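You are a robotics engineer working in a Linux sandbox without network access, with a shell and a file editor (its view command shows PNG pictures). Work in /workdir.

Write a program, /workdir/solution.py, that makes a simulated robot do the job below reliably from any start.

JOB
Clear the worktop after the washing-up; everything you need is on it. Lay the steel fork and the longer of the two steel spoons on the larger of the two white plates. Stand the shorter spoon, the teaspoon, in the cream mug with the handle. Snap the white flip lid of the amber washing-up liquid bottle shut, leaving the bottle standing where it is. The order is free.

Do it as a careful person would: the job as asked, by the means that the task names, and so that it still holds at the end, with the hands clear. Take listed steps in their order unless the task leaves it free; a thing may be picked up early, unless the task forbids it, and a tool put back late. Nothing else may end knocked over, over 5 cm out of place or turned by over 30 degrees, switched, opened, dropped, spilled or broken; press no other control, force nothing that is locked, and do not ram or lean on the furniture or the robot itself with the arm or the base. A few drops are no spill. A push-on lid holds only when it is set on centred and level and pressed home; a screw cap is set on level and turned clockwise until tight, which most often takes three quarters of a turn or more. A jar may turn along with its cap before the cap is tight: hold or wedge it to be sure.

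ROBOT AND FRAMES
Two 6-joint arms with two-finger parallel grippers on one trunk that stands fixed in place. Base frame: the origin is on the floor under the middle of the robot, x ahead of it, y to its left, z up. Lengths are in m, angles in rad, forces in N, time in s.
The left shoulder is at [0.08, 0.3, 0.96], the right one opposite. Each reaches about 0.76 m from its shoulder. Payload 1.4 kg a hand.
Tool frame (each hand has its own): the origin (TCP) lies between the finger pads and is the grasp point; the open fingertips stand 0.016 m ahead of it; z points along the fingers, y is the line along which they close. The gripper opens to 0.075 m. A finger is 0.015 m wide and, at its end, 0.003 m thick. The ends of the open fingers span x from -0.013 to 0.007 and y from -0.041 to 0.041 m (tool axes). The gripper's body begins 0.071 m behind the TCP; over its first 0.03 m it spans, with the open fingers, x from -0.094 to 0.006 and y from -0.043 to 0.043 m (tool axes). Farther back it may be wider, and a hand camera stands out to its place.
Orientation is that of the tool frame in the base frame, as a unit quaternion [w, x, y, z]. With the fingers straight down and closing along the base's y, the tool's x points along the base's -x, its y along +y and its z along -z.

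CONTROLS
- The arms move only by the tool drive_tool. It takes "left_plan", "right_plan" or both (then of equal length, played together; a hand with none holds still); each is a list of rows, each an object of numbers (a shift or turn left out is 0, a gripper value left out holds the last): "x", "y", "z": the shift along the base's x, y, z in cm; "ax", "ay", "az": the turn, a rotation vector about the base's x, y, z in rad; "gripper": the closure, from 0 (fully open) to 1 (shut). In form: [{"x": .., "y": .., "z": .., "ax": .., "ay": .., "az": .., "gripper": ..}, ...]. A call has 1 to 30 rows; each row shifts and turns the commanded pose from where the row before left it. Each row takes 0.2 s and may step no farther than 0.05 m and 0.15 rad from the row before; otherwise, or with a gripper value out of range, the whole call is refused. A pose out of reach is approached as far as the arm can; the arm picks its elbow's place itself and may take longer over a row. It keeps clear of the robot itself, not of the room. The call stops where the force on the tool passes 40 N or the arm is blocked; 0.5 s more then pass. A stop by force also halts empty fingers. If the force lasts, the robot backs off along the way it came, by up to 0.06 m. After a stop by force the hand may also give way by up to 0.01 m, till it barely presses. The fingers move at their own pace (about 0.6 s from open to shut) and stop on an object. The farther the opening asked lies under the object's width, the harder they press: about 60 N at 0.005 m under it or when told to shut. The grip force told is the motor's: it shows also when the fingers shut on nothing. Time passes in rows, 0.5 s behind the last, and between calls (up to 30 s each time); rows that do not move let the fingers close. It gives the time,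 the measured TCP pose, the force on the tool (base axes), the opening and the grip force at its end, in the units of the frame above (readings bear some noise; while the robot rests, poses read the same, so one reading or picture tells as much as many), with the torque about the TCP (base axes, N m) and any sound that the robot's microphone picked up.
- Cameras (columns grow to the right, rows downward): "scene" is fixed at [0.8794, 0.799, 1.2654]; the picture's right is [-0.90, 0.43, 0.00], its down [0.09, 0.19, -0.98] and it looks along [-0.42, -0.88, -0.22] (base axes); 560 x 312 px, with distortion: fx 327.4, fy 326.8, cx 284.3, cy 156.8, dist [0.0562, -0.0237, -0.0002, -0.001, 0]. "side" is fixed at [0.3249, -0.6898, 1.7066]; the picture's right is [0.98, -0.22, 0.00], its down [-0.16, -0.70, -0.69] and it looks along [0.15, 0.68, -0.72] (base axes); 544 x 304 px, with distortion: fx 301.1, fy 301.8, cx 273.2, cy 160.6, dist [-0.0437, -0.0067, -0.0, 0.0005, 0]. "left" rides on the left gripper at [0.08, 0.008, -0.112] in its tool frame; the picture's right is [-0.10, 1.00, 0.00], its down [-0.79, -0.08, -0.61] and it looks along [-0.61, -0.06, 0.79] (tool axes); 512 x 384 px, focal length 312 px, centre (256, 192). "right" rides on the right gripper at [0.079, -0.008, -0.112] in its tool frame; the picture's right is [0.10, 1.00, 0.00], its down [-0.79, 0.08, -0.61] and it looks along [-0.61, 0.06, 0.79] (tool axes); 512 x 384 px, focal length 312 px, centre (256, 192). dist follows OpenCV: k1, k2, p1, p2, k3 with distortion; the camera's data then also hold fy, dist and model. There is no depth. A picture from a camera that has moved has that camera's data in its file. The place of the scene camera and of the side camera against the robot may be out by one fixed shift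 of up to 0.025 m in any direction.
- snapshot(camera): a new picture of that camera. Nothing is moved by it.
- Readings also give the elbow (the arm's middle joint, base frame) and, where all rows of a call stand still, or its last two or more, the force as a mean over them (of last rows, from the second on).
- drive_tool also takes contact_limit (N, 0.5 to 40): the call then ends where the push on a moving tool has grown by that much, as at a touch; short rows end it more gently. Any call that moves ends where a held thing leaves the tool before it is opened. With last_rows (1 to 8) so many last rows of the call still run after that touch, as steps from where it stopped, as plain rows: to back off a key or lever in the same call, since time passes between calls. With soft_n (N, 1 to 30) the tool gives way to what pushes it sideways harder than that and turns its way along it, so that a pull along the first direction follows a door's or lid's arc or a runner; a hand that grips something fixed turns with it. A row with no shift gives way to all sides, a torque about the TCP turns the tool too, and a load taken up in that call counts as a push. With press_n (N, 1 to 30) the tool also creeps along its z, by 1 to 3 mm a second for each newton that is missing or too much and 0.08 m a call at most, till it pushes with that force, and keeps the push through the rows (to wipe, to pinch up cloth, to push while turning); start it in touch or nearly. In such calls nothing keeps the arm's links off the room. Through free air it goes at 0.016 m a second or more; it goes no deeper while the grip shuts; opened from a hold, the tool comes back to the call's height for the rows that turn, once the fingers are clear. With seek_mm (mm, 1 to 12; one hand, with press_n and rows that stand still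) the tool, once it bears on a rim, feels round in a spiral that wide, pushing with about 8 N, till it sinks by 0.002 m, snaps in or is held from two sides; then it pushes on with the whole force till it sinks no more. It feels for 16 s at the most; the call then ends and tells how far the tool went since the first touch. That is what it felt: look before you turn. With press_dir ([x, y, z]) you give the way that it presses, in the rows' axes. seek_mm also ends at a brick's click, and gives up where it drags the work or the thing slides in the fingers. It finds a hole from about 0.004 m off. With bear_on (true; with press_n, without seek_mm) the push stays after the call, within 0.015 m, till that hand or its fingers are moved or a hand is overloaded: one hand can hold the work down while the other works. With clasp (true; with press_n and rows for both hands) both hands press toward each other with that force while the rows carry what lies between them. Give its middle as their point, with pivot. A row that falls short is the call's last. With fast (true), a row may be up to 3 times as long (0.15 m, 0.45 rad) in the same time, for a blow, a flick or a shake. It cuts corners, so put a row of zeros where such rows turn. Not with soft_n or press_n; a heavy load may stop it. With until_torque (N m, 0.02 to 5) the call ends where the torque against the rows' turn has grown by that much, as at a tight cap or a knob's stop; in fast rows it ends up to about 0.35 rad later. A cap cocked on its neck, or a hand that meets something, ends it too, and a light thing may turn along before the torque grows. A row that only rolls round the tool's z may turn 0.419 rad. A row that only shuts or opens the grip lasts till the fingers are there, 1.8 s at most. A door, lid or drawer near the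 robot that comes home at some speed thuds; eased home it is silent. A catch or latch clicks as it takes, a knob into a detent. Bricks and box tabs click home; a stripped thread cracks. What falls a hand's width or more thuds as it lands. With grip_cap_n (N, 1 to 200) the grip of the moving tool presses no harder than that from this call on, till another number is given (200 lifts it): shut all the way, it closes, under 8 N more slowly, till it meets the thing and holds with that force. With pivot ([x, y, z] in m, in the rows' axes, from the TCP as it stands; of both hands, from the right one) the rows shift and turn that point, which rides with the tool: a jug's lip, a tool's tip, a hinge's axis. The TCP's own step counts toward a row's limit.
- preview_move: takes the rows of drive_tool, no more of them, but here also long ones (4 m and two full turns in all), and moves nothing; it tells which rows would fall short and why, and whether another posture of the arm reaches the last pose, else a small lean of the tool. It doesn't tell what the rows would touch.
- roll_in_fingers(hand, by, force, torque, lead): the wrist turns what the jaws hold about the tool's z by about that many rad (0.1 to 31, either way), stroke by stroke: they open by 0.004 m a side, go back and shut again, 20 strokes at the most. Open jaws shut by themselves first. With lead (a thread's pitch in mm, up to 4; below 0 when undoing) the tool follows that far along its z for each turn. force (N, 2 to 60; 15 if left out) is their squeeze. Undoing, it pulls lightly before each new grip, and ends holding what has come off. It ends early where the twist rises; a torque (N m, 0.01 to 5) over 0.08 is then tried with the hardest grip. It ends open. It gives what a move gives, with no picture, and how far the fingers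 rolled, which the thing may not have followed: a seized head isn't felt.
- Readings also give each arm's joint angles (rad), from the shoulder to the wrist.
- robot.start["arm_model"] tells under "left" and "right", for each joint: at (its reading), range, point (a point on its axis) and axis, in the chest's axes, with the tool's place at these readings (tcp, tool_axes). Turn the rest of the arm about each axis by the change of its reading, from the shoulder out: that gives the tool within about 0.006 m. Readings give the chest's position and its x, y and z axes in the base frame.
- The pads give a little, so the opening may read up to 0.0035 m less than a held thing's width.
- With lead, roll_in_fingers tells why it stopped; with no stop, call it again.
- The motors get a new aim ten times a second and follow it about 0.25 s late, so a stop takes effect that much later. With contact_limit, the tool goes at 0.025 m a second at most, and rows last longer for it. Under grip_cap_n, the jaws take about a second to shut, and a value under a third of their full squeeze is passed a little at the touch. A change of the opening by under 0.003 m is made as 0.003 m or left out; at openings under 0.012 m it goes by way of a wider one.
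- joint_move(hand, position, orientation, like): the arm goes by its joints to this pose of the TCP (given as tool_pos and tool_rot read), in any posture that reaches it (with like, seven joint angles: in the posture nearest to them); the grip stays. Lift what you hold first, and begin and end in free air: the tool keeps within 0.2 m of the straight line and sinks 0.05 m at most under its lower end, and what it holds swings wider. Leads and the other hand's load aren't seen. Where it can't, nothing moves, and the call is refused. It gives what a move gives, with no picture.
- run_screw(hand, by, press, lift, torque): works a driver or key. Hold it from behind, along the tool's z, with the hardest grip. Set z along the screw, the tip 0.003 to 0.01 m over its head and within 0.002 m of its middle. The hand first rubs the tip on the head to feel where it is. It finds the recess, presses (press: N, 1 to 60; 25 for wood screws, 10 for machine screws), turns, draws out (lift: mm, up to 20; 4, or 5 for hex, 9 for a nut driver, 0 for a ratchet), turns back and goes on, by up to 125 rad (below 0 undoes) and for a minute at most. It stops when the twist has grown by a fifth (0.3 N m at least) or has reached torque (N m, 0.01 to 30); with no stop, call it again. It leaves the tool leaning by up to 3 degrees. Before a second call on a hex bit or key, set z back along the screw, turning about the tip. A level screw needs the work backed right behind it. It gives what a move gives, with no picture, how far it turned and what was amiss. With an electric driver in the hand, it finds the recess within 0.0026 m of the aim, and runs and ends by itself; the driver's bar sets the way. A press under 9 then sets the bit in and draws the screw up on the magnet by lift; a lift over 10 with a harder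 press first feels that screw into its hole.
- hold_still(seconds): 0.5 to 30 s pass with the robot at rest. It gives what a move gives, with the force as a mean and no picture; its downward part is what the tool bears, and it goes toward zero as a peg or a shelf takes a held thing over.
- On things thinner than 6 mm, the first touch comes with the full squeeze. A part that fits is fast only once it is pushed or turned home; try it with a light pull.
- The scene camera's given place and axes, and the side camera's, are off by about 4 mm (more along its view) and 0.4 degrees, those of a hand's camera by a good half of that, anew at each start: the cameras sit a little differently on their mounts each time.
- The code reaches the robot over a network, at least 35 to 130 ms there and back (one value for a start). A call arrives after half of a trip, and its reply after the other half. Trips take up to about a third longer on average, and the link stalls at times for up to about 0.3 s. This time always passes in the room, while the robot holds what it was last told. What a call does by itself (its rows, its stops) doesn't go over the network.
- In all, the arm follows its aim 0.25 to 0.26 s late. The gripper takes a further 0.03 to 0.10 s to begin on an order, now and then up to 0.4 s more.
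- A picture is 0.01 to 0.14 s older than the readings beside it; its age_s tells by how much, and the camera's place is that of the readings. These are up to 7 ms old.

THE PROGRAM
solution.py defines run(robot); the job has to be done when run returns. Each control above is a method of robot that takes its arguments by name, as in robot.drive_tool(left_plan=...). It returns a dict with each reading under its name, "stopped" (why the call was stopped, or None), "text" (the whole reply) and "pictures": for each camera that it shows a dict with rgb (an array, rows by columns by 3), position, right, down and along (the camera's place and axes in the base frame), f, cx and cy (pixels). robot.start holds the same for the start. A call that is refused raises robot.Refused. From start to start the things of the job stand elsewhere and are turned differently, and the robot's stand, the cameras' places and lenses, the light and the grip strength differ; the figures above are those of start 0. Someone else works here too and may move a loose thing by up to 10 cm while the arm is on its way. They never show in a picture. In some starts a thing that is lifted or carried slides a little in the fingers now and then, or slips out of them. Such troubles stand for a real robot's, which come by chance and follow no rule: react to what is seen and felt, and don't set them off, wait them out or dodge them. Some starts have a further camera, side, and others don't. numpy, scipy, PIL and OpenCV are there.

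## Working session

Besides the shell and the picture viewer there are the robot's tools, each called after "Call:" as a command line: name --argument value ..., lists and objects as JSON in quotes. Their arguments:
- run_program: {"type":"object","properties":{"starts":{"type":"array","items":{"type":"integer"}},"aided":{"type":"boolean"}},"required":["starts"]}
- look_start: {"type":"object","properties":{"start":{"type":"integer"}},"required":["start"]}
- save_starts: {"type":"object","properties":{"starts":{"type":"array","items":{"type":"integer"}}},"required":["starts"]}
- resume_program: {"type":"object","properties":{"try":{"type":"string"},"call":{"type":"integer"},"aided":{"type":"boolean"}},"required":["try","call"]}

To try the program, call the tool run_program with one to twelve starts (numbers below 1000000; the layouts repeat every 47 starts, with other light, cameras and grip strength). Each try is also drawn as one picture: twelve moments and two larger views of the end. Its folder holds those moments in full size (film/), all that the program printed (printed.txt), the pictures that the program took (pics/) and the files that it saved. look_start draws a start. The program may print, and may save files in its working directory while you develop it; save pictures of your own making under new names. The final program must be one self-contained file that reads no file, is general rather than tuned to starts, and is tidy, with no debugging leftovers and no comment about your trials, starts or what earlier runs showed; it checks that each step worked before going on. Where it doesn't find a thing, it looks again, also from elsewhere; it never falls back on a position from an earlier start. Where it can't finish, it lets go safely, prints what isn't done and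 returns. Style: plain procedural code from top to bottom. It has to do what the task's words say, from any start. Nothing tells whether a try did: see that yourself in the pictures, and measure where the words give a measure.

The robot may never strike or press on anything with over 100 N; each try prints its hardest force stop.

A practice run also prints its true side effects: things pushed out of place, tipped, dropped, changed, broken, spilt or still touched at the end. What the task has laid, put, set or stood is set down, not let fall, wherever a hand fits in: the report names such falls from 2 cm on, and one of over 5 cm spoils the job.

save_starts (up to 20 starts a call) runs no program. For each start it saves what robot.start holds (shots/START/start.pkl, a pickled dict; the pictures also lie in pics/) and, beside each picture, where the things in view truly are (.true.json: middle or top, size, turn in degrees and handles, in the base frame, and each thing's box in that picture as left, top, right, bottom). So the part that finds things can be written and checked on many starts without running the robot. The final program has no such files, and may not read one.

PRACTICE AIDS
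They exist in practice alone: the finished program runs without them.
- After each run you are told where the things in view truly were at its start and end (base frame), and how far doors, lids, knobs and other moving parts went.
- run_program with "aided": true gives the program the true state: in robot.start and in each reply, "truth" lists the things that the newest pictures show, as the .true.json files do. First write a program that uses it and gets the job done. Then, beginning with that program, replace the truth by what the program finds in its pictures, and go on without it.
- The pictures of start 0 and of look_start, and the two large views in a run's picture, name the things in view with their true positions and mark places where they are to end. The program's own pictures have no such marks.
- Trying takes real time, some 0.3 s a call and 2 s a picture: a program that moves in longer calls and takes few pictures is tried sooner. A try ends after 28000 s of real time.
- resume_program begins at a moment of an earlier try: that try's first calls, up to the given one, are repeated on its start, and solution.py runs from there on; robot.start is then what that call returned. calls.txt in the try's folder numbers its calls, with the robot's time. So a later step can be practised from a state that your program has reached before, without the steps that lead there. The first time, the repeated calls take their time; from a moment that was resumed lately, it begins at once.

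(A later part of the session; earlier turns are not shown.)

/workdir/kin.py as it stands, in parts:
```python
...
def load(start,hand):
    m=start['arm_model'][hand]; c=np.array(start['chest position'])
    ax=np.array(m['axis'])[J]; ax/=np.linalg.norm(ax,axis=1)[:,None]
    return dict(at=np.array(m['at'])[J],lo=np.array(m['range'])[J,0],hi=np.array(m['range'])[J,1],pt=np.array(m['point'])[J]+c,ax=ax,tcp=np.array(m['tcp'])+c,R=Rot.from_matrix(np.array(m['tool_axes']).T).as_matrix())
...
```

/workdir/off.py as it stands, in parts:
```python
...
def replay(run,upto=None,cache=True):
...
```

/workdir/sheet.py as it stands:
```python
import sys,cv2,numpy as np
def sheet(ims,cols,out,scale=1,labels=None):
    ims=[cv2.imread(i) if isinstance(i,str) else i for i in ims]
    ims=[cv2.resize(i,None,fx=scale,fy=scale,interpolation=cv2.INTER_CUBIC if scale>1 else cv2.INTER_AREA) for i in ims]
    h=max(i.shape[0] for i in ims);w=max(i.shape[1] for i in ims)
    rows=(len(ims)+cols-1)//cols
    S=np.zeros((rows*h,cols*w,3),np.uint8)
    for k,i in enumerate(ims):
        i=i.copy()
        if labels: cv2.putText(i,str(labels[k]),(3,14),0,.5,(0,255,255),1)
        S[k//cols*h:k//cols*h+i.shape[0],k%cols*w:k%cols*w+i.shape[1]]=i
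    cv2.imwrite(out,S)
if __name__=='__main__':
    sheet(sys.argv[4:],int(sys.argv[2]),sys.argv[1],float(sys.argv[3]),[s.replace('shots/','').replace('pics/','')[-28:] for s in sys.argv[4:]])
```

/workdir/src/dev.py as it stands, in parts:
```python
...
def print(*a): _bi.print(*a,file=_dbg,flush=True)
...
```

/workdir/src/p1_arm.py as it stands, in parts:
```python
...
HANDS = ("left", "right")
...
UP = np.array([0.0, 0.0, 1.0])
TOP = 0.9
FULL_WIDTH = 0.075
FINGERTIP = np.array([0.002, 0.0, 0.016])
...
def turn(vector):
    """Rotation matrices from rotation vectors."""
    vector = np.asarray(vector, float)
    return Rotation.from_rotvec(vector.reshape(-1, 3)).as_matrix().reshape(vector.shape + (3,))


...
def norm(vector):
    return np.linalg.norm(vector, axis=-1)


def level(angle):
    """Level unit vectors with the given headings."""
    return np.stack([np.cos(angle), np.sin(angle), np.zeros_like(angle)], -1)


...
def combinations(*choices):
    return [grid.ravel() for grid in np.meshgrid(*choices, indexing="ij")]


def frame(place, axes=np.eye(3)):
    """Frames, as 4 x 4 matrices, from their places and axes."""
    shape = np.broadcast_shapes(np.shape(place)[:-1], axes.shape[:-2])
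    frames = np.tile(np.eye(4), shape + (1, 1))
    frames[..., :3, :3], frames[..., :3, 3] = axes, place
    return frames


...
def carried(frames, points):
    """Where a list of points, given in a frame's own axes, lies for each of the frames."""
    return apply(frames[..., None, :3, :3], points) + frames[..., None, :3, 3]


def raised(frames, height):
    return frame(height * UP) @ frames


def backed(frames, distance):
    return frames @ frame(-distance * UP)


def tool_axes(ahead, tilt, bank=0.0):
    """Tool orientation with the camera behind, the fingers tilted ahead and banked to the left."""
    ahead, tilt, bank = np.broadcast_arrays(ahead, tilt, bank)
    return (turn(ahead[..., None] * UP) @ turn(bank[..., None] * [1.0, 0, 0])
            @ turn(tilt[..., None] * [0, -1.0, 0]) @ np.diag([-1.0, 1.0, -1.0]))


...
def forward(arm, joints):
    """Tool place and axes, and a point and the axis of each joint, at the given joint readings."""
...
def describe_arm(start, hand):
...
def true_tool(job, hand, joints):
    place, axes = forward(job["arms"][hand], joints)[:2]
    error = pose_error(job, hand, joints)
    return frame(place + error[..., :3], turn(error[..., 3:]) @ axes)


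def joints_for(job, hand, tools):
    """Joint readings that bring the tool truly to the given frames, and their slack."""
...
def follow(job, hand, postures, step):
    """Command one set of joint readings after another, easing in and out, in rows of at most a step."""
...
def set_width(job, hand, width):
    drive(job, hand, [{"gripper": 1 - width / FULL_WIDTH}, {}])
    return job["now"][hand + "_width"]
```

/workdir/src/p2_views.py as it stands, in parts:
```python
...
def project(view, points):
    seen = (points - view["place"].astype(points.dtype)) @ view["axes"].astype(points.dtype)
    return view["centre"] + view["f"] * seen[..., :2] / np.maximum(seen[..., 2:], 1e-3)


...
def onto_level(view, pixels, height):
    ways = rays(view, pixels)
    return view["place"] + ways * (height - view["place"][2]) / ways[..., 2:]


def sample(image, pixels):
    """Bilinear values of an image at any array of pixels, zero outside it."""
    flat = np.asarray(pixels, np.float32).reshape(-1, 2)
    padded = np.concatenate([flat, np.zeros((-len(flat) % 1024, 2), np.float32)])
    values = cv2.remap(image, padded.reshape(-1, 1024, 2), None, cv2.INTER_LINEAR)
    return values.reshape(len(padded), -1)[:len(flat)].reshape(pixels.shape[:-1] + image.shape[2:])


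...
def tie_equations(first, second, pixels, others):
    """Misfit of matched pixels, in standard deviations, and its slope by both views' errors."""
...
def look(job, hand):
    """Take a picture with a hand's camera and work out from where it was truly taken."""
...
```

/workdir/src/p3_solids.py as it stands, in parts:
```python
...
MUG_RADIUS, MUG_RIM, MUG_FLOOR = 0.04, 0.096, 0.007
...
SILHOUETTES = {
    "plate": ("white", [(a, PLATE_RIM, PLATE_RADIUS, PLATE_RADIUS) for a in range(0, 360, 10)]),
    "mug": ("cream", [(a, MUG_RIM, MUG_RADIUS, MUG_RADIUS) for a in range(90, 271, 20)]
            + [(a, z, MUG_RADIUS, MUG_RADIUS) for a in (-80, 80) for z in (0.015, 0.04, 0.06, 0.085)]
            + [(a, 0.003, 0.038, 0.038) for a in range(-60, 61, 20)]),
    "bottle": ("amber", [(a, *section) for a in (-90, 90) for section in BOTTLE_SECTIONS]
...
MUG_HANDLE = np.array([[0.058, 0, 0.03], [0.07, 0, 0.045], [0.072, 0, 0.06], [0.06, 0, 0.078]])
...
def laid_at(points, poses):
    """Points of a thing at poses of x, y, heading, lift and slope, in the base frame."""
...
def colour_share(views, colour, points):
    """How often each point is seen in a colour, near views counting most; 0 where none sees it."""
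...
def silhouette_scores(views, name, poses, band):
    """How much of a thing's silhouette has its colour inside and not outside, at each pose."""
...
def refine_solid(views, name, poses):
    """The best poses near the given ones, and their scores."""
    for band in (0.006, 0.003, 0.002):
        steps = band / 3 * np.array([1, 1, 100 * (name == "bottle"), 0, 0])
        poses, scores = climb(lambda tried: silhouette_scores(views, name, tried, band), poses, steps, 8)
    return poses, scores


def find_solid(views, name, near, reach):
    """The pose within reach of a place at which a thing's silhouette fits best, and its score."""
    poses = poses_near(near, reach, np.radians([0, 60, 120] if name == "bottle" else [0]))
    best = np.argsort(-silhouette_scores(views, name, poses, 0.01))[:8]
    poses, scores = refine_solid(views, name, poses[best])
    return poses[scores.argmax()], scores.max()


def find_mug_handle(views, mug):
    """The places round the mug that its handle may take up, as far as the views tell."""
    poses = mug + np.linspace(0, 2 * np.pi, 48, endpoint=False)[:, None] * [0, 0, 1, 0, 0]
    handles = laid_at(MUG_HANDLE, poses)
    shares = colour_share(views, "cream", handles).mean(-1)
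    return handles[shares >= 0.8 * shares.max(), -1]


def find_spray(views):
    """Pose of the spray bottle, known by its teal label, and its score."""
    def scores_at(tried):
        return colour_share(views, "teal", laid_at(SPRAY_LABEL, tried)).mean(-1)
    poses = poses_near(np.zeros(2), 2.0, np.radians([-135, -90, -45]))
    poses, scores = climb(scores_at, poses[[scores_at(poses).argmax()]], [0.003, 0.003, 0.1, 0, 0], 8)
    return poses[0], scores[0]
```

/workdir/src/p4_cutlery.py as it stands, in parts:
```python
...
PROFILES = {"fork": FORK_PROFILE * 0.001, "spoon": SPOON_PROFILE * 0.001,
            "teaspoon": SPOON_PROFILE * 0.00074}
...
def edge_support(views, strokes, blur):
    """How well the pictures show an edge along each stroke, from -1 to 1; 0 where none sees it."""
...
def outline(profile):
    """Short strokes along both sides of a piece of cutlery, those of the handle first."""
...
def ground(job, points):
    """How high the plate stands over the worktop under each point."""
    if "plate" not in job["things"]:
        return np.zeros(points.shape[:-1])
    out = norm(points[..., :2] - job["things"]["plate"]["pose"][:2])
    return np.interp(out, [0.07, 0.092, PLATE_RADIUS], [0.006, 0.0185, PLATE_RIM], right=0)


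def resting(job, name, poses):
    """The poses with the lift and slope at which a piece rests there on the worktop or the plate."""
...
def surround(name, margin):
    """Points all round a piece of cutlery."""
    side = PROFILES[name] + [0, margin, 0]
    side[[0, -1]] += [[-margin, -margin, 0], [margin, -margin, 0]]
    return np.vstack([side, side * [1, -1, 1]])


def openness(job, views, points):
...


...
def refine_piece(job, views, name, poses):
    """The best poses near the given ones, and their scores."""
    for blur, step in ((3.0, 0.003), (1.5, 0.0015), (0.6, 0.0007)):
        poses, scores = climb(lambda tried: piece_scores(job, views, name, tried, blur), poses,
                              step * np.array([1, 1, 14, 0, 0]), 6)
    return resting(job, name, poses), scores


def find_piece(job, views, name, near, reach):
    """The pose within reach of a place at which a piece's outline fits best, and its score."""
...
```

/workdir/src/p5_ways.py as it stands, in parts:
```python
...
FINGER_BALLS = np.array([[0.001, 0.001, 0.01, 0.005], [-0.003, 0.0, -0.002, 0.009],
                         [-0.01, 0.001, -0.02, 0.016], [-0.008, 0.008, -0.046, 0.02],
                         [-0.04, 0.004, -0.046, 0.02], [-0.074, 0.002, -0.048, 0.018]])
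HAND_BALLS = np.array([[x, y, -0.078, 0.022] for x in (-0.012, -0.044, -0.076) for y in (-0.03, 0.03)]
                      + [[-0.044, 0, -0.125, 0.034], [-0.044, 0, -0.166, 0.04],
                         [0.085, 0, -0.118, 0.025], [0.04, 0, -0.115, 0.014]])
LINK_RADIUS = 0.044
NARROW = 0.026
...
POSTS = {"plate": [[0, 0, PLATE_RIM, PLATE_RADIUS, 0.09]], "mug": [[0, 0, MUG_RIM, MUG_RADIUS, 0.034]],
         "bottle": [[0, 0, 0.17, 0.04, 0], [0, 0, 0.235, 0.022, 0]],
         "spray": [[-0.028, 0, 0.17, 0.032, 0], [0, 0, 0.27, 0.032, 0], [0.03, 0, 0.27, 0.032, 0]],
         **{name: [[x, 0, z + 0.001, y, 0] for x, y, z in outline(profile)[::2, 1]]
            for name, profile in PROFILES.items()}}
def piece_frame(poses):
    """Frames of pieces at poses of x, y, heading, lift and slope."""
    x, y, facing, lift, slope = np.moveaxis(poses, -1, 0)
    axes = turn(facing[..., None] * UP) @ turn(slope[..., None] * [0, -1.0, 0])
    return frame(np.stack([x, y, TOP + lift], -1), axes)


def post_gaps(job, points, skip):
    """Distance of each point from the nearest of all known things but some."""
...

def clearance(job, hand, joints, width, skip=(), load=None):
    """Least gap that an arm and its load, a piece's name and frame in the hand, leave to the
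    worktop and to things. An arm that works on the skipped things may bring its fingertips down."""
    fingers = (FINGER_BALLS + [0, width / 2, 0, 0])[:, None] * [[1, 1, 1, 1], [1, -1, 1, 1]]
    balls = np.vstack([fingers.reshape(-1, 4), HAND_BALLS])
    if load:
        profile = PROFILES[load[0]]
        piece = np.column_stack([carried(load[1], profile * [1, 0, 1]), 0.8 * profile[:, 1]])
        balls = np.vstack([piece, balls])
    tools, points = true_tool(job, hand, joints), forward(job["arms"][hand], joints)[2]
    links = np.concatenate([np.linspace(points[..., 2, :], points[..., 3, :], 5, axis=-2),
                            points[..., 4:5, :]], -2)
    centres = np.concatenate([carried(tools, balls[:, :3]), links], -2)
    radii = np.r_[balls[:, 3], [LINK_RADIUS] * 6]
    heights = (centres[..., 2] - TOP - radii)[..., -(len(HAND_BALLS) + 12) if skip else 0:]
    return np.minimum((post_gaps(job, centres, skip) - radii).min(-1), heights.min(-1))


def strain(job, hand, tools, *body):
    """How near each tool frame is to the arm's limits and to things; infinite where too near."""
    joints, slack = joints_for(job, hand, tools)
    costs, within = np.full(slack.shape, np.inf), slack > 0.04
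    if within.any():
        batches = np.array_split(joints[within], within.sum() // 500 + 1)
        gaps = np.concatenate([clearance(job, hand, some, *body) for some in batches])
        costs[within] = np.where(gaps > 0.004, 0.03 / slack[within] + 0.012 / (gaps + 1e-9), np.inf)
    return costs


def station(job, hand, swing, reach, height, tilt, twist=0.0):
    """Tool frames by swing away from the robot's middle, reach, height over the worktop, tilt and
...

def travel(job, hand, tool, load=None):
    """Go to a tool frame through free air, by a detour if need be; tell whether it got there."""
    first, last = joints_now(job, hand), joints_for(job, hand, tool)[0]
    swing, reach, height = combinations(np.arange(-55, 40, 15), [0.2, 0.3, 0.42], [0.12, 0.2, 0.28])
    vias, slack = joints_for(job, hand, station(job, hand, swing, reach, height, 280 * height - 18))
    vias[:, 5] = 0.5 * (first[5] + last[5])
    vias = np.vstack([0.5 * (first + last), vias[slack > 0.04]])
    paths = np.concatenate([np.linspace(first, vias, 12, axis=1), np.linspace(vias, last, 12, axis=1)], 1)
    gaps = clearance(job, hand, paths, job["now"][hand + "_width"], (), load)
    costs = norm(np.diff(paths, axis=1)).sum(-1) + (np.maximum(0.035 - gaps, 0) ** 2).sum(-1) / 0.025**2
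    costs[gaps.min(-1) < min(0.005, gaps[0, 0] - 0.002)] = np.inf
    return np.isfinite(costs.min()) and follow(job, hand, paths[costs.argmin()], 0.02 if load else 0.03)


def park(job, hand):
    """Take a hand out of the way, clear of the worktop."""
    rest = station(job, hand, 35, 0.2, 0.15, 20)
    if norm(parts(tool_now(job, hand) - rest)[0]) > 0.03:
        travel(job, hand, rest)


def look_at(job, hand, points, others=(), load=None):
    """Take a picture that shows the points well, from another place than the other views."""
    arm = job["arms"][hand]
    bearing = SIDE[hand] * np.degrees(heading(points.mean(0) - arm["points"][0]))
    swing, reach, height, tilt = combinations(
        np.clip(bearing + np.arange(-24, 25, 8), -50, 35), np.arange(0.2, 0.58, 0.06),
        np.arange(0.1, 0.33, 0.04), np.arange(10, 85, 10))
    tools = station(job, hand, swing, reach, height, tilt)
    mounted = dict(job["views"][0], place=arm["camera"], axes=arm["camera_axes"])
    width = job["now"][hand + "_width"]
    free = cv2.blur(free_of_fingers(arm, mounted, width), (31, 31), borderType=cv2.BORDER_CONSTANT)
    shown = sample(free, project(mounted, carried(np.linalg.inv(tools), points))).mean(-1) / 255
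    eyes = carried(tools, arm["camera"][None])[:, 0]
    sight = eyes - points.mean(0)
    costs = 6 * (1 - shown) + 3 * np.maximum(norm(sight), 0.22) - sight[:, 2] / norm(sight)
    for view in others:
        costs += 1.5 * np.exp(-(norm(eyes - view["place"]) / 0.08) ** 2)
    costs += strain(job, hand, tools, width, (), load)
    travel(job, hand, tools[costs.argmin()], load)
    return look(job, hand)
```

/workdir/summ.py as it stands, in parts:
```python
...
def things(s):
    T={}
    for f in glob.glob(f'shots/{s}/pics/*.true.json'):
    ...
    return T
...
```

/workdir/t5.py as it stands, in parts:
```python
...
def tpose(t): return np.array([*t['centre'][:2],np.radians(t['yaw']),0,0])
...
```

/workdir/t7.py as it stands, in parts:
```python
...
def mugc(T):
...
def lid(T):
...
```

```bash
cd /workdir && python - <<'EOF'
p='src/p4_cutlery.py';s=open(p).read()
s=s.replace('''    """How surely each point lies over the plate or the bare worktop."""
    return np.maximum(colour_share(views, "bare", points), ground(job, points) > 0)''','''    """How surely each point lies over the plate's well or the bare worktop."""
    heights = ground(job, points)
    return np.maximum(colour_share(views, "bare", points), (heights > 0) & (heights < 0.02))''')
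open(p,'w').write(s)
EOF
python t5.py 6
```

```text
0 | [-0. -3.] 2 0.74 (0.33 [0.54 0.19]) | [-2. -3.] 1 0.64 (0.40 [0.5  0.42]) | [2. 1.] 1 0.72 (0.39 [0.49 0.37]) 12
2 | [ 2. -2.] 1 0.60 (0.47 [0.44 0.26]) | [ 1. -1.] -0 0.82 (0.42 [0.3  0.23]) | [0. 1.] 0 0.75 (0.32 [0.3  0.23]) 11
3 | [2. 1.] -1 0.66 (0.50 [0.56 0.13]) | [ 2. -1.] -1 0.76 (0.30 [ 0.46 -0.33]) | [ 1. -0.] -0 0.72 (0.19 [ 0.6  -0.66]) 11
6 | [-2.  2.] 1 0.66 (0.36 [0.47 0.35]) | [-5.  1.] 0 0.62 (0.38 [ 0.41 -0.34]) | [1. 0.] 1 0.78 (0.15 [ 0.6  -0.62]) 11
10 | [ 3. -1.] -1 0.71 (0.53 [0.52 0.36]) | [ 1. -3.] 0 0.82 (0.43 [ 0.54 -0.12]) | [2. 1.] -2 0.73 (0.29 [ 0.6  -0.04]) 11
16 | [ 2. -1.] -1 0.70 (0.49 [0.47 0.46]) | [-2. -2.] 0 0.63 (0.33 [0.44 0.3 ]) | [ 3. -0.] 1 0.73 (0.13 [ 0.61 -0.74]) 12
19 | [ 1. -2.] 2 0.74 (0.47 [0.42 0.15]) | [1. 1.] 0 0.86 (0.40 [ 0.41 -0.49]) | [ 5. -1.] 1 0.77 (0.39 [0.49 0.23]) 11
23 | [-1. -3.] 2 0.59 (0.31 [0.63 0.44]) | [-9. -4.] -1 0.50 (0.25 [0.62 0.22]) | [0. 2.] 1 0.44 (0.35 [0.4  0.63]) 11
25 | [-0. -1.] 1 0.67 (0.43 [ 0.45 -0.04]) | [-2. -1.] 0 0.83 (0.35 [ 0.46 -0.05]) | [3. 0.] -1 0.67 (0.32 [0.9 0.5]) 12
27 | [ 0. -6.] 1 0.59 (0.43 [ 0.4  -0.28]) | [ 1. -1.] -1 0.76 (0.37 [ 0.41 -0.27]) | [ 1. -1.] -1 0.77 (0.31 [0.58 0.43]) 12
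31 | [ 1. -3.] -0 0.69 (0.33 [0.54 0.21]) | [-5. -2.] -0 0.68 (0.33 [0.89 0.29]) | [1. 0.] 0 0.75 (0.16 [0.89 0.3 ]) 12
35 | [-1. -1.] 1 0.75 (0.35 [0.35 0.47]) | [-1. -0.] 0 0.78 (0.38 [0.3  0.22]) | [1. 1.] 1 0.72 (0.38 [0.44 0.52]) 12
```

```bash
cd /workdir && python - <<'EOF'
p='src/p5_ways.py';s=open(p).read()
i=s.index("def clearance");j=s.index("def strain")
s=s[:i]+'''def clearance(job, hand, joints, width, skip=(), load=None):
    """Least gap that an arm leaves to the worktop and to things; its load, a piece's name and frame
    in the hand, needs half as much. To work on the skipped things, the fingertips may come down."""
    fingers = (FINGER_BALLS + [0, width / 2, 0, 0])[:, None] * [[1, 1, 1, 1], [1, -1, 1, 1]]
    balls = np.vstack([fingers.reshape(-1, 4), HAND_BALLS])
    tools, points = true_tool(job, hand, joints), forward(job["arms"][hand], joints)[2]
    links = np.concatenate([np.linspace(points[..., 2, :], points[..., 3, :], 5, axis=-2),
                            points[..., 4:5, :]], -2)
    centres = np.concatenate([carried(tools, balls[:, :3]), links], -2)
    radii = np.r_[balls[:, 3], [LINK_RADIUS] * 6]
    gaps = [post_gaps(job, centres, skip) - radii, (centres[..., 2] - TOP - radii)[..., 6 * bool(skip):]]
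    if load:
        profile = PROFILES[load[0]]
        spine = carried(tools @ load[1], profile * [1, 0, 1])
        gaps.append(2 * (np.minimum(post_gaps(job, spine, skip), spine[..., 2] - TOP) - 0.6 * profile[:, 1]))
    return np.concatenate(gaps, -1).min(-1)


'''+s[j:]
i=s.index("def travel");j=s.index("def park")
s=s[:i]+'''def travel(job, hand, tool, load=None):
    """Go to a tool frame through free air, by a detour if need be; tell whether it got there."""
    first, last = job["arms"][hand]["aim"], joints_for(job, hand, tool)[0]
    swing, reach, height = combinations(np.arange(-55, 40, 15), [0.2, 0.3, 0.42], [0.12, 0.2, 0.28])
    detours = np.column_stack(combinations([0, -0.14, -0.07, 0.07], [0, -0.08, 0.08],
                                           [0, 0.015, 0.03, 0.06, 0.12]))
    vias, slack = joints_for(job, hand, np.concatenate([
        frame(detours) @ true_tool(job, hand, 0.5 * (first + last)),
        station(job, hand, swing, reach, height, 280 * height - 18)]))
    vias[:, 5] = 0.5 * (first[5] + last[5])
    vias = np.vstack([0.5 * (first + last), vias[slack > 0.04]])
    paths = np.concatenate([np.linspace(first, vias, 12, axis=1), np.linspace(vias, last, 12, axis=1)], 1)
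    gaps = clearance(job, hand, paths, job["now"][hand + "_width"], (), load)
    costs = norm(np.diff(paths, axis=1)).sum(-1) + (np.maximum(0.035 - gaps, 0) ** 2).sum(-1) / 0.025**2
    costs[gaps.min(-1) < min(0.005, gaps[0, 0] - 0.002)] = np.inf
    return np.isfinite(costs.min()) and follow(job, hand, paths[costs.argmin()], 0.02 if load else 0.03)


'''+s[j:]
open(p,'w').write(s)
EOF
cat > src/p6_things.py <<'EOF'


# ---------------------------------------------------------------- knowing where things are

# Stations from which each hand looks the worktop over.
SURVEY = np.array([(22, 0.22, 0.165, 16, 0), (-6, 0.22, 0.165, 16, 0), (-34, 0.25, 0.175, 18, 0),
                   (-36, 0.29, 0.22, 33, 25), (-10, 0.25, 0.22, 33, 0), (18, 0.26, 0.22, 33, -20)])
SURVEY_SHIFTS = np.array([(0, 0, 0, 0, 0), (12, 0.04, 0, 4, 0), (-10, 0.06, 0.01, 5, 0)])
MIDDLE = np.array([0.5, 0.0])
SOLIDS = ("plate", "mug", "bottle", "spray")


def note(job, name, views, near=MIDDLE, reach=1.0):
    """Search the views for a thing near a place, note its pose and tell whether it was found."""
    if name in PROFILES:
        pose, score = find_piece(job, views, name, near, reach)
    elif name == "spray":
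        pose, score = find_spray(views)
    else:
        pose, score = find_solid(views, name, near, reach)
    dbg_note(job, name, pose, score, len(views))  #DBG
    if score < (0.38 if name in PROFILES else 0.22):
        return False
    job["things"][name] = {"pose": pose, "views": list(views)}
    if name == "mug":
        job["things"][name]["handle"] = find_mug_handle(views, pose)
    return True


def survey(job, names):
    """Look the whole worktop over with both hands, again from elsewhere while things are missing."""
    first = len(job["views"])
    for change in SURVEY_SHIFTS:
        for hand in HANDS:
            make_way(job, hand)
            set_width(job, hand, 0)
            for settings in SURVEY + change:
                travel(job, hand, station(job, hand, *settings))
                look(job, hand)
        views, missing = job["views"][first:], [name for name in names if name not in job["things"]]
        for name in SOLIDS:
            if name in missing:
                note(job, name, views)
        clearness = {name: find_piece(job, views, name, MIDDLE, 1.0)[1] for name in missing if name in PROFILES}
        for name in sorted(clearness, key=clearness.get, reverse=True):
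            note(job, name, views)
        if job["things"].keys() >= set(names):
            return True
    return False


def landmarks(name, pose):
    """Points that a view of the whole thing shows."""
    if name in PROFILES:
        return laid_at(outline(PROFILES[name])[::2, 0], pose)
    angle, height, radius = np.transpose(SILHOUETTES[name][1])[:3]
    return laid_at(radius[:, None] * level(np.radians(angle + 180) - pose[2]) + height[:, None] * UP, pose)


def confirm(job, name, view, needed=0.15):
    """Tell whether a new view agrees with a thing's noted place, and if so refine its pose.
    A view that shows less than the needed share of that place does not."""
    thing = job["things"][name]
    views, pose = thing["views"] + [view], thing["pose"]
    if name in PROFILES:
        pose = refine_piece(job, views, name, pose[None])[0][0]
        score = edge_support([view], laid_at(outline(PROFILES[name]), pose), 1.5).mean()
    else:
        pose = refine_solid(views, name, pose[None])[0][0]
        score = silhouette_scores([view], name, pose[None], 0.004)[0] / 1.5
    seen = sample(view["free"], project(view, landmarks(name, pose))).mean() / 255
    dbg_confirm(job, name, pose, thing["pose"], seen, score)  #DBG
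    if seen < 0.15:
        return seen >= needed
    if score > 0.2 * seen:
        thing.update(pose=pose, views=views)
    return score > 0.2 * seen


def find_again(job, hand, name, near, load=None):
    """Search for a thing round a place, with ever more views, and tell whether it was found."""
    job["things"].pop(name, None)
    views, around = [], level(np.linspace(0, 2 * np.pi, 12, endpoint=False))
    for attempt in range(5):
        views.append(look_at(job, hand, np.r_[near[:2], TOP] + 0.13 * around, views, load))
        if attempt >= 2 and note(job, name, views, near, 0.22):
            return True
    return False


def check_place(job, hand, name, load=None):
    """Look at a thing afresh, and search for it if it has been moved."""
    pose = job["things"][name]["pose"]
    view = look_at(job, hand, landmarks(name, pose), load=load)
    return confirm(job, name, view) or find_again(job, hand, name, pose, load)


def nearer_hand(job, name):
    """The hand on a thing's side of the worktop, with the other one out of its way."""
    hand = "left" if job["things"][name]["pose"][1] > 0 else "right"
    make_way(job, hand)
    return hand
EOF
python - <<'EOF'
p='/workdir/src/p5_ways.py';s=open(p).read()
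s=s.replace('''def look_at(job''','''def make_way(job, hand):
    park(job, "right" if hand == "left" else "left")


def look_at(job''')
open(p,'w').write(s)
EOF
cat > src/p7_handling.py <<'EOF'


# ---------------------------------------------------------------- planning grasps and goals

# Places along each handle where it may be pinched, the best first.
GRIP_AT = {"fork": [-0.014, -0.034, 0.004], "spoon": [-0.01, -0.032, 0.014], "teaspoon": [-0.028]}
HOVER, CARRY = 0.075, 0.045


def grasps(name):
    """Tool frames, in a piece's frame, that pinch its handle with the fingertips on the worktop,
    and how awkward each is."""
    along, flip, tilt, bank = combinations(GRIP_AT[name], [0, np.pi], np.radians(np.arange(-30, 41, 10)),
                                           np.radians([-22, -15, -8, 0, 8, 15, 22]))
    axes, profile = tool_axes(flip, tilt, bank), PROFILES[name]
    pinches = np.column_stack([along, 0 * along, np.interp(along, profile[:, 0], profile[:, 2])])
    tips = pinches - pinches[:, 2:] * axes[..., 2] / axes[:, 2:, 2]
    awkward = 1.5 * tilt**2 + 15 * bank**2 + 25 * np.abs(along - along[0])
    return frame(tips - axes @ FINGERTIP, axes), awkward


def crowding(job, name, frames, skip):
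    """How near a piece comes to other things in each frame; infinite where too near."""
    profile = PROFILES[name]
    gaps = (post_gaps(job, carried(frames, profile * [1, 0, 0]), skip) - profile[:, 1]).min(-1)
    return np.where(gaps > 0.002, 0.008 / (gaps + 1e-9), np.inf)


def plate_goals(job, name):
    """Frames of a piece over the plate and lying on it beside its middle, and their costs."""
    facing, aside = combinations(np.radians(np.arange(0, 360, 15)), [-0.046, -0.034, -0.022, 0.022, 0.034, 0.046])
    middles = job["things"]["plate"]["pose"][:2] + aside[:, None] * level(facing + np.pi / 2)[:, :2]
    poses = resting(job, name, np.column_stack([middles, facing]))
    ends = piece_frame(poses)
    costs = 40 * np.abs(aside) + crowding(job, name, ends, (name, "plate"))
    return raised(piece_frame(poses * [1, 1, 1, 0, 0]), CARRY), ends, costs


def mug_goals(job, name):
    """Frames of a piece hanging over the mug and standing in it, and their costs."""
    facing, lean = combinations(np.radians(np.arange(90, 271, 10)), np.radians([0, 8, 15, 22]))
    axes = turn(facing[:, None] * UP) @ turn((np.pi / 2 - lean)[:, None] * [0, 1.0, 0])
    foot = np.r_[job["things"]["mug"]["pose"][:2], TOP] - axes @ (PROFILES[name][-1] * [1, 0, 0.7])
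    aside = 0.045 * np.tan(lean)[:, None] * level(facing)
    return (frame(foot + (MUG_RIM + 0.018) * UP, axes),
            frame(foot + aside + (MUG_FLOOR + 0.004) * UP, axes), 6 * (lean - 0.15) ** 2)


def taking_costs(job, hand, name, tools):
    """The cost of taking a piece at each of the tool frames."""
    skip = (name, "plate") if carried(tools, FINGERTIP[None])[..., 2].min() > TOP + 0.005 else (name,)
    return (strain(job, hand, tools, NARROW, skip) + 0.3 * strain(job, hand, backed(tools, HOVER), FULL_WIDTH)
            + 0.3 * strain(job, hand, raised(tools, CARRY), 0, skip))


def goal_costs(job, hand, name, grasp, goals, start):
    """The cost of bringing a piece, held by a grasp, from a tool frame to each of its goals."""
    overs, ends, costs = goals
    way = joints_for(job, hand, overs @ grasp)[0] - joints_for(job, hand, start)[0]
    return (costs + 0.2 * norm(way) + 0.5 * strain(job, hand, overs @ grasp, 0, (name,))
            + strain(job, hand, ends @ grasp, NARROW, (name,)))


def plans(job, name, goals):
    """Pairs of hand and grasp that can take a piece, and the cost of each for every goal."""
    (choices, awkward), pairs, costs = grasps(name), [None], [goals[2] + np.inf]
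    tools = piece_frame(job["things"][name]["pose"]) @ choices
    for hand in HANDS:
        taking = awkward + taking_costs(job, hand, name, tools)
        for k in np.argsort(taking)[:min(90, np.isfinite(taking).sum())]:
            pairs.append((hand, choices[k]))
            costs.append(taking[k] + goal_costs(job, hand, name, choices[k], goals, tools[k]))
    return pairs, np.array(costs)


def worktop_goals(job, name, near):
    """Frames of a piece over and on free parts of the worktop near a place, and their costs.
    The worktop is known by the spots at which its speckle has tied two views."""
    views, spots = job["views"], [np.zeros((1, 3))]
    for a, b, pixels, others in job["ties"]:
        sound = norm(tie_equations(views[a], views[b], pixels, others)[0]) < 3
        spots.append(onto_level(views[a], pixels[sound], TOP))
    x, y, facing = combinations(np.arange(-0.12, 0.13, 0.04), np.arange(-0.2, 0.21, 0.05), np.arange(0, 360, 20))
    ends = piece_frame(np.column_stack([near[0] + x, near[1] + y, np.radians(facing), 0 * x, 0 * x]))
    costs = 4 * np.hypot(x, y) + 2 * crowding(job, name, ends, (name,))
    costs[KDTree(np.vstack(spots)).query(carried(ends, surround(name, 0.01) * [1, 1, 0]))[0].max(-1) > 0.025] = np.inf
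    keep = np.argsort(costs)[:min(400, np.isfinite(costs).sum() + 1)]
    return raised(ends[keep], CARRY), ends[keep], costs[keep]


def onward_costs(job, name, frames, goals):
    """The least cost of taking a piece from each frame and bringing it to one of the goals."""
    (choices, awkward), costs = grasps(name), []
    for hand in HANDS:
        placing = awkward + [goal_costs(job, hand, name, grasp, goals, goals[0] @ grasp).min() for grasp in choices]
        costs += [placing[k] + taking_costs(job, hand, name, frames @ choices[k]) for k in np.argsort(placing)[:24]]
    return np.min(costs, axis=0)
EOF
cat > t11.py <<'EOF'
from off import *
import off
from t7 import lid,mugc
from t5 import tpose
st=pickle.load(open('shots/0/start.pkl','rb'))
def tjob(s):
    T=things(s);job={"now":st,"arms":{h:describe_arm(st,h) for h in HANDS},"things":{}}
    for n,k in(('fork','fork'),('spoon','spoon'),('teaspoon','teaspoon'),('plate','dinner plate'),('spray','spray bottle')): job['things'][n]={'pose':tpose(T[k])}
    m=np.r_[mugc(T)[:2],np.radians(T['mug']['yaw']),0,0]
    job['things']['mug']={'pose':m,'handle':laid_at(MUG_HANDLE,m)[-1:]};job['things']['bottle']={'pose':np.r_[lid(T)[0][:2],0,0,0]}
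    return job
def gdesc(g):
    z=g[:3,2];f=g[0,0]>0;return f"{'B' if f else 'H'} t{np.degrees(np.arcsin(z[0]*(-1 if f else 1))):.0f} b{np.degrees(np.arcsin(g[2,1])):.0f}"
if __name__=='__main__':
  for s in (map(int,sys.argv[1:]) if sys.argv[1:] else range(37)):
    job=tjob(s);o=f'{s}';t0=time.time()
    for n in ('spoon','fork','teaspoon'):
        G=mug_goals(job,n) if n=='teaspoon' else plate_goals(job,n)
        P,C=plans(job,n,G);i,j=np.unravel_index(C.argmin(),C.shape);b=P[i]
        o+=f" | {b[0][0]} {gdesc(b[1])} {C.min():.1f}" if b else ' | none'
    print(o,round(time.time()-t0))
EOF
python t11.py
```

```text
0 | l B t20 b-8 3.6 | l B t10 b-8 3.8 | r H t40 b0 3.5 1
1 | l B t20 b-8 2.9 | l B t-0 b-8 3.0 | r B t-10 b0 1.9 1
2 | l B t20 b0 2.6 | l B t10 b-8 2.7 | r B t10 b0 3.1 1
3 | r H t30 b-8 3.1 | l H t0 b22 6.3 | r B t10 b0 4.0 1
4 | l H t-10 b8 4.2 | l B t10 b-15 5.7 | none 0
5 | l H t30 b8 3.3 | l B t30 b-15 3.8 | r B t-0 b-15 3.8 1
6 | l B t30 b-8 3.1 | l H t30 b-8 2.9 | r H t30 b0 4.1 1
7 | l B t20 b-8 2.9 | l B t0 b8 2.7 | r B t0 b8 3.2 1
8 | l B t20 b-8 3.0 | l H t10 b-15 3.3 | r B t-10 b0 2.1 1
9 | l B t20 b0 3.2 | l B t10 b-8 3.7 | r B t10 b-8 4.3 1
10 | l B t-10 b0 2.7 | l B t10 b-8 2.5 | none 1
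11 | l B t20 b-8 3.6 | l B t10 b-8 3.8 | r B t10 b0 3.4 1
12 | l B t30 b-8 3.3 | l B t30 b8 3.2 | r B t10 b8 4.2 1
13 | l B t20 b0 2.5 | l B t10 b-8 2.6 | r H t40 b0 3.2 1
14 | l B t20 b-8 3.1 | l B t20 b-8 3.1 | r H t30 b0 3.9 1
15 | l B t20 b0 3.2 | l B t10 b-8 3.7 | r B t10 b0 3.3 1
16 | l H t20 b0 2.5 | l B t40 b0 4.1 | r B t-0 b-22 5.9 1
17 | l B t20 b-8 3.6 | l B t10 b-8 3.8 | r B t-0 b-8 2.4 1
18 | l B t10 b-15 3.7 | l B t-10 b8 3.0 | r B t-10 b0 2.0 1
19 | r B t30 b-22 5.8 | r H t40 b0 3.3 | r B t-10 b0 1.9 1
20 | l H t30 b0 2.6 | l H t30 b-15 4.3 | none 1
21 | l B t-10 b8 3.1 | l B t30 b-15 6.1 | r B t10 b0 3.7 1
22 | l H t-10 b8 4.1 | l B t-0 b-8 4.9 | r B t-10 b0 2.5 0
23 | l B t20 b0 2.3 | l H t40 b0 3.5 | none 1
24 | l B t30 b-8 3.3 | l B t40 b0 4.0 | r H t30 b0 4.0 1
25 | l B t30 b0 2.6 | l H t20 b0 2.2 | r B t0 b8 2.9 1
26 | l B t0 b15 3.7 | l B t30 b0 3.1 | r H t30 b0 3.5 1
27 | none | l H t20 b0 2.3 | r B t-10 b0 2.1 1
28 | l H t20 b0 2.4 | l B t10 b-8 2.7 | r B t-10 b-8 2.5 1
29 | l H t10 b-8 2.6 | l H t30 b0 2.6 | r H t30 b0 4.0 1
30 | l H t0 b8 2.9 | l B t10 b-8 2.6 | r B t-10 b-8 2.3 1
31 | l B t20 b0 2.6 | l B t20 b0 2.3 | r B t10 b0 3.4 1
32 | l B t20 b-8 2.8 | l H t10 b-15 3.4 | none 1
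33 | l B t20 b0 3.2 | l B t10 b-8 3.7 | r H t40 b0 3.4 1
34 | l B t20 b0 2.5 | l B t10 b-8 2.6 | r H t30 b0 3.5 1
35 | l B t20 b0 2.4 | l H t10 b0 2.2 | r B t-10 b-8 2.3 1
36 | l B t0 b8 2.7 | l H t30 b0 2.5 | r B t-10 b0 1.9 1
```

```bash
cd /workdir && cat > t17.py <<'EOF'
from t11 import *
T=things(27)
for n in ('spoon','fork','spray bottle','dinner plate'): print(n,{k:v for k,v in T[n].items() if k in('centre','size','yaw')})
job=tjob(27);ch,aw=grasps('spoon');tools=piece_frame(job['things']['spoon']['pose'])@ch
for nm,tl,w,sk in(('grip',tools,NARROW,('spoon',)),('hover',backed(tools,HOVER),FULL_WIDTH,()),('lift',raised(tools,CARRY),0,('spoon',))):
    q,sl=joints_for(job,'left',tl);g=clearance(job,'left',q,w,sk);ok=sl>.04
    print(nm,ok.sum(),[(gdesc(ch[k]),round(ch[k][0,3]*1000),round(g[k]*1000)) for k in np.argsort(-np.where(ok,g,-1))[:6]])
V=replay('runs/006_start27')['views']
sheet([V[k]['rgb'][::-1,::-1,::-1] for k in (0,1,5,6)],2,'v/a.png',1)
EOF
python t17.py
```

```text
spoon {'centre': [0.573, 0.425, 0.909], 'size': [0.189, 0.039, 0.018], 'yaw': -90.0}
fork {'centre': [0.463, 0.285, 0.911], 'size': [0.195, 0.025, 0.022], 'yaw': -8.0}
spray bottle {'centre': [0.5, 0.503, 1.035], 'size': [0.111, 0.058, 0.27], 'yaw': -90.0}
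dinner plate {'centre': [0.5, 0.067, 0.912], 'size': [0.27, 0.266, 0.025], 'yaw': -90.0}
grip 99 [('H t10 b8', 16, 3), ('B t40 b-8', 10, 2), ('H t-20 b8', 16, 2), ('H t0 b8', -8, 0), ('H t0 b8', 16, 0), ('H t-30 b0', -27, -1)]
hover 67 [('B t40 b-22', 9, 31), ('H t-30 b15', 15, 31), ('B t40 b-15', 10, 30), ('H t-30 b22', 14, 28), ('H t-30 b8', -7, 20), ('B t40 b-22', -12, 11)]
lift 75 [('H t-30 b8', 15, 15), ('B t40 b-8', 10, 3), ('H t-30 b15', 15, 3), ('H t-30 b8', -7, 2), ('H t-20 b8', 16, 2), ('B t40 b-15', 10, -2)]
```

View /workdir/v/a.png

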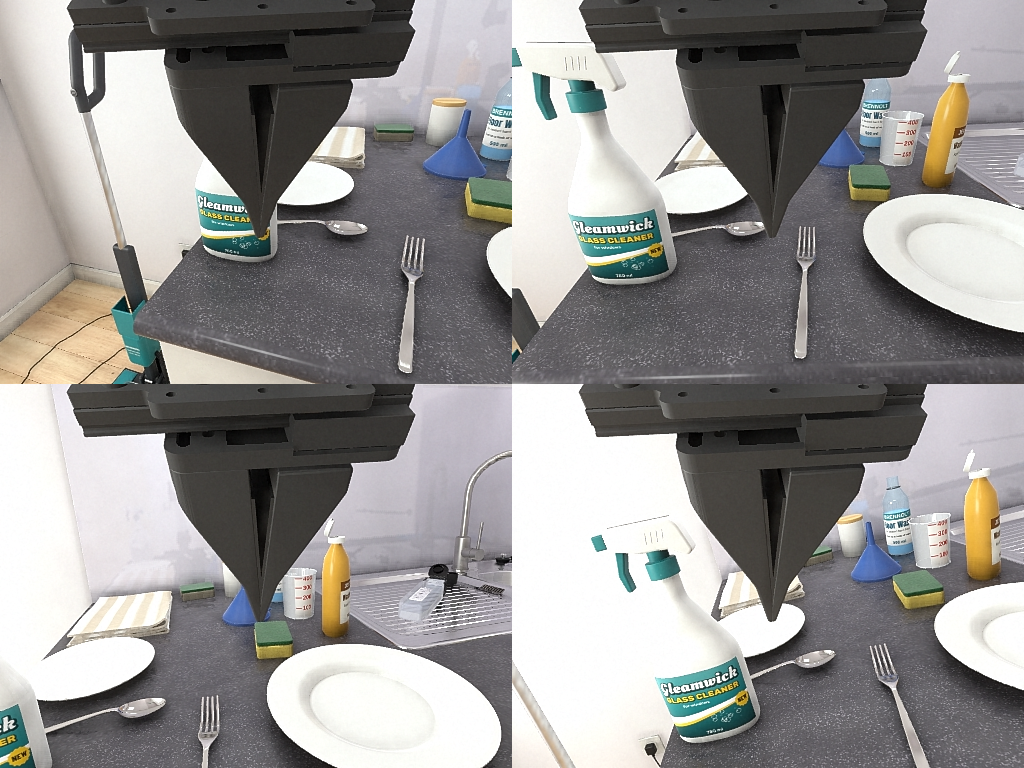

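```bash
cd /workdir && python - <<'EOF'
p='src/p5_ways.py';s=open(p).read()
s=s.replace('''         "spray": [[-0.028, 0, 0.17, 0.032, 0], [0, 0, 0.27, 0.032, 0], [0.03, 0, 0.27, 0.032, 0]],
''','''         "spray": [[-0.036, 0, 0.135, 0.022, 0], [-0.016, 0, 0.16, 0.028, 0], [0, 0, 0.175, 0.03, 0],
                   [0.016, 0, 0.16, 0.028, 0], [0.036, 0, 0.135, 0.022, 0], [-0.046, 0, 0.27, 0.015, 0],
                   [-0.025, 0, 0.27, 0.017, 0], [0, 0, 0.27, 0.023, 0], [0.018, 0, 0.27, 0.018, 0]],
''')
open(p,'w').write(s)
p='src/p7_handling.py';s=open(p).read()
s=s.replace('"spoon": [-0.01, -0.032, 0.014]','"spoon": [-0.01, -0.032, 0.008, 0.022]')
open(p,'w').write(s)
EOF
cat >> t17.py <<'EOF'
job=replay('runs/006_start27');V=job['views'];pose=find_spray(V)[0];print(pose)
ims=[]
for k in (1,6):
    v=V[k];im=v['rgb'][:,:,::-1].copy()
    for x,y,z,r,_ in POSTS['spray']:
        c=laid_at(np.array([[x,y,z]]),pose)[0];u=project(v,c+r*level(np.linspace(0,6.3,30)));cv2.polylines(im,[u.astype(np.int32)],False,(0,0,255),1)
    ims.append(im[::-1,::-1][:330,:260].copy())
sheet(ims,2,'v/a.png',1.6)
EOF
python t17.py; python t11.py 27
```

```text
spoon {'centre': [0.573, 0.425, 0.909], 'size': [0.189, 0.039, 0.018], 'yaw': -90.0}
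fork {'centre': [0.463, 0.285, 0.911], 'size': [0.195, 0.025, 0.022], 'yaw': -8.0}
spray bottle {'centre': [0.5, 0.503, 1.035], 'size': [0.111, 0.058, 0.27], 'yaw': -90.0}
dinner plate {'centre': [0.5, 0.067, 0.912], 'size': [0.27, 0.266, 0.025], 'yaw': -90.0}
grip 135 [('H t-20 b8', 24, 14), ('H t-20 b8', 10, 10), ('H t-10 b8', 24, 6), ('H t10 b8', 24, 4), ('H t0 b8', 24, 4), ('H t0 b8', -8, 3)]
hover 91 [('H t-30 b8', -7, 45), ('H t-30 b8', 9, 43), ('B t40 b-15', 17, 42), ('H t-30 b15', 9, 41), ('B t40 b-22', 17, 39), ('H t-30 b15', 23, 39)]
lift 102 [('H t-30 b8', 23, 34), ('H t-30 b15', 23, 34), ('H t-30 b8', 9, 33), ('H t-30 b22', 22, 27), ('H t-20 b8', 24, 27), ('B t40 b-8', 18, 24)]
[ 0.503  0.5   -1.571  0.     0.   ]
27 | none | l H t20 b0 2.3 | r B t-10 b0 2.1 1
```

View /workdir/v/a.png

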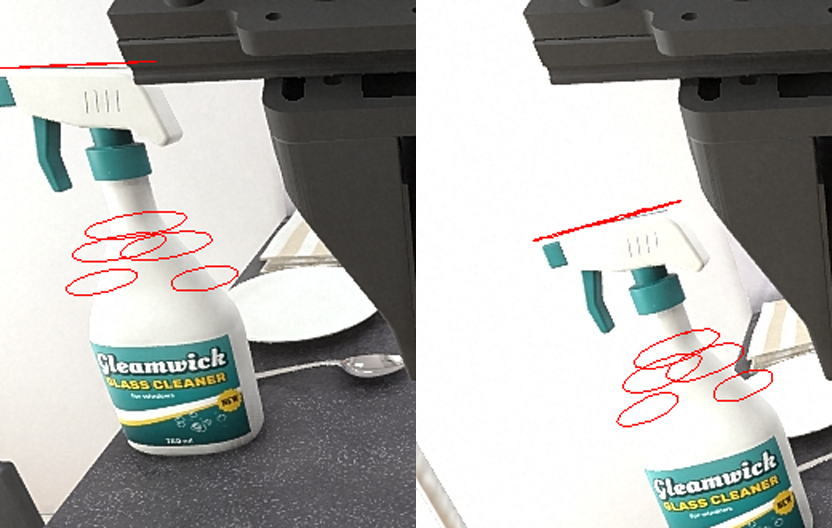

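```bash
cd /workdir && cat > t18.py <<'EOF'
from t11 import *
job=tjob(27);ch,aw=grasps('spoon');tools=piece_frame(job['things']['spoon']['pose'])@ch
R=[]
for nm,tl,w,sk in(('grip',tools,NARROW,('spoon',)),('hover',backed(tools,HOVER),FULL_WIDTH,()),('hover',backed(tools,.05),.05,()),('lift',raised(tools,CARRY),0,('spoon',))):
    q,sl=joints_for(job,'left',tl);g=clearance(job,'left',q,w,sk);R.append(np.c_[sl,g])
R=np.stack(R,1)
G=plate_goals(job,'spoon')
for k in np.nonzero((R[:,0,0]>.02)&(R[:,0,1]>.002))[0]: print(gdesc(ch[k]),round(ch[k][0,3]*1000),R[k].ravel().round(3),goal_costs(job,'left','spoon',ch[k],G,tools[k]).min())
EOF
python t18.py
```

```text
H t-20 b8 -7 [0.287 0.002 0.018 0.015 0.15  0.013 0.118 0.012] 3.7923211510340473
H t0 b8 -8 [ 0.157  0.003 -0.188 -0.011 -0.144 -0.007 -0.13  -0.004] 1.7562080345577407
H t-20 b8 10 [ 0.285  0.01  -0.012  0.028  0.129  0.024  0.101  0.019] 5.024634787698316
H t-10 b8 10 [ 0.252  0.002 -0.162  0.004  0.045  0.007 -0.022  0.009] 2.0450637975631043
H t10 b8 10 [ 0.038  0.006 -0.23  -0.016 -0.186 -0.012 -0.171 -0.007] 1.7424684494470248
B t40 b-8 5 [ 0.285  0.002 -0.004  0.032  0.147  0.02   0.128  0.015] 2.229083786592394
H t-20 b8 24 [ 0.281  0.014 -0.042  0.039  0.11   0.034  0.085  0.027] 5.274429721323208
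H t-20 b15 24 [0.418 0.002 0.336 0.029 0.382 0.023 0.331 0.015] inf
H t-10 b8 24 [ 0.256  0.006 -0.167  0.012  0.043  0.013 -0.017  0.015] 2.0549108323671925
H t0 b8 24 [ 0.191  0.004 -0.191 -0.006 -0.146 -0.002 -0.132  0.   ] 1.8043867130797362
H t10 b8 24 [ 0.078  0.004 -0.227 -0.019 -0.183 -0.01  -0.168 -0.007] 1.806650927241439
B t40 b-8 18 [ 0.281  0.002 -0.057  0.045  0.111  0.025  0.098  0.024] 1.9514249579388219
```

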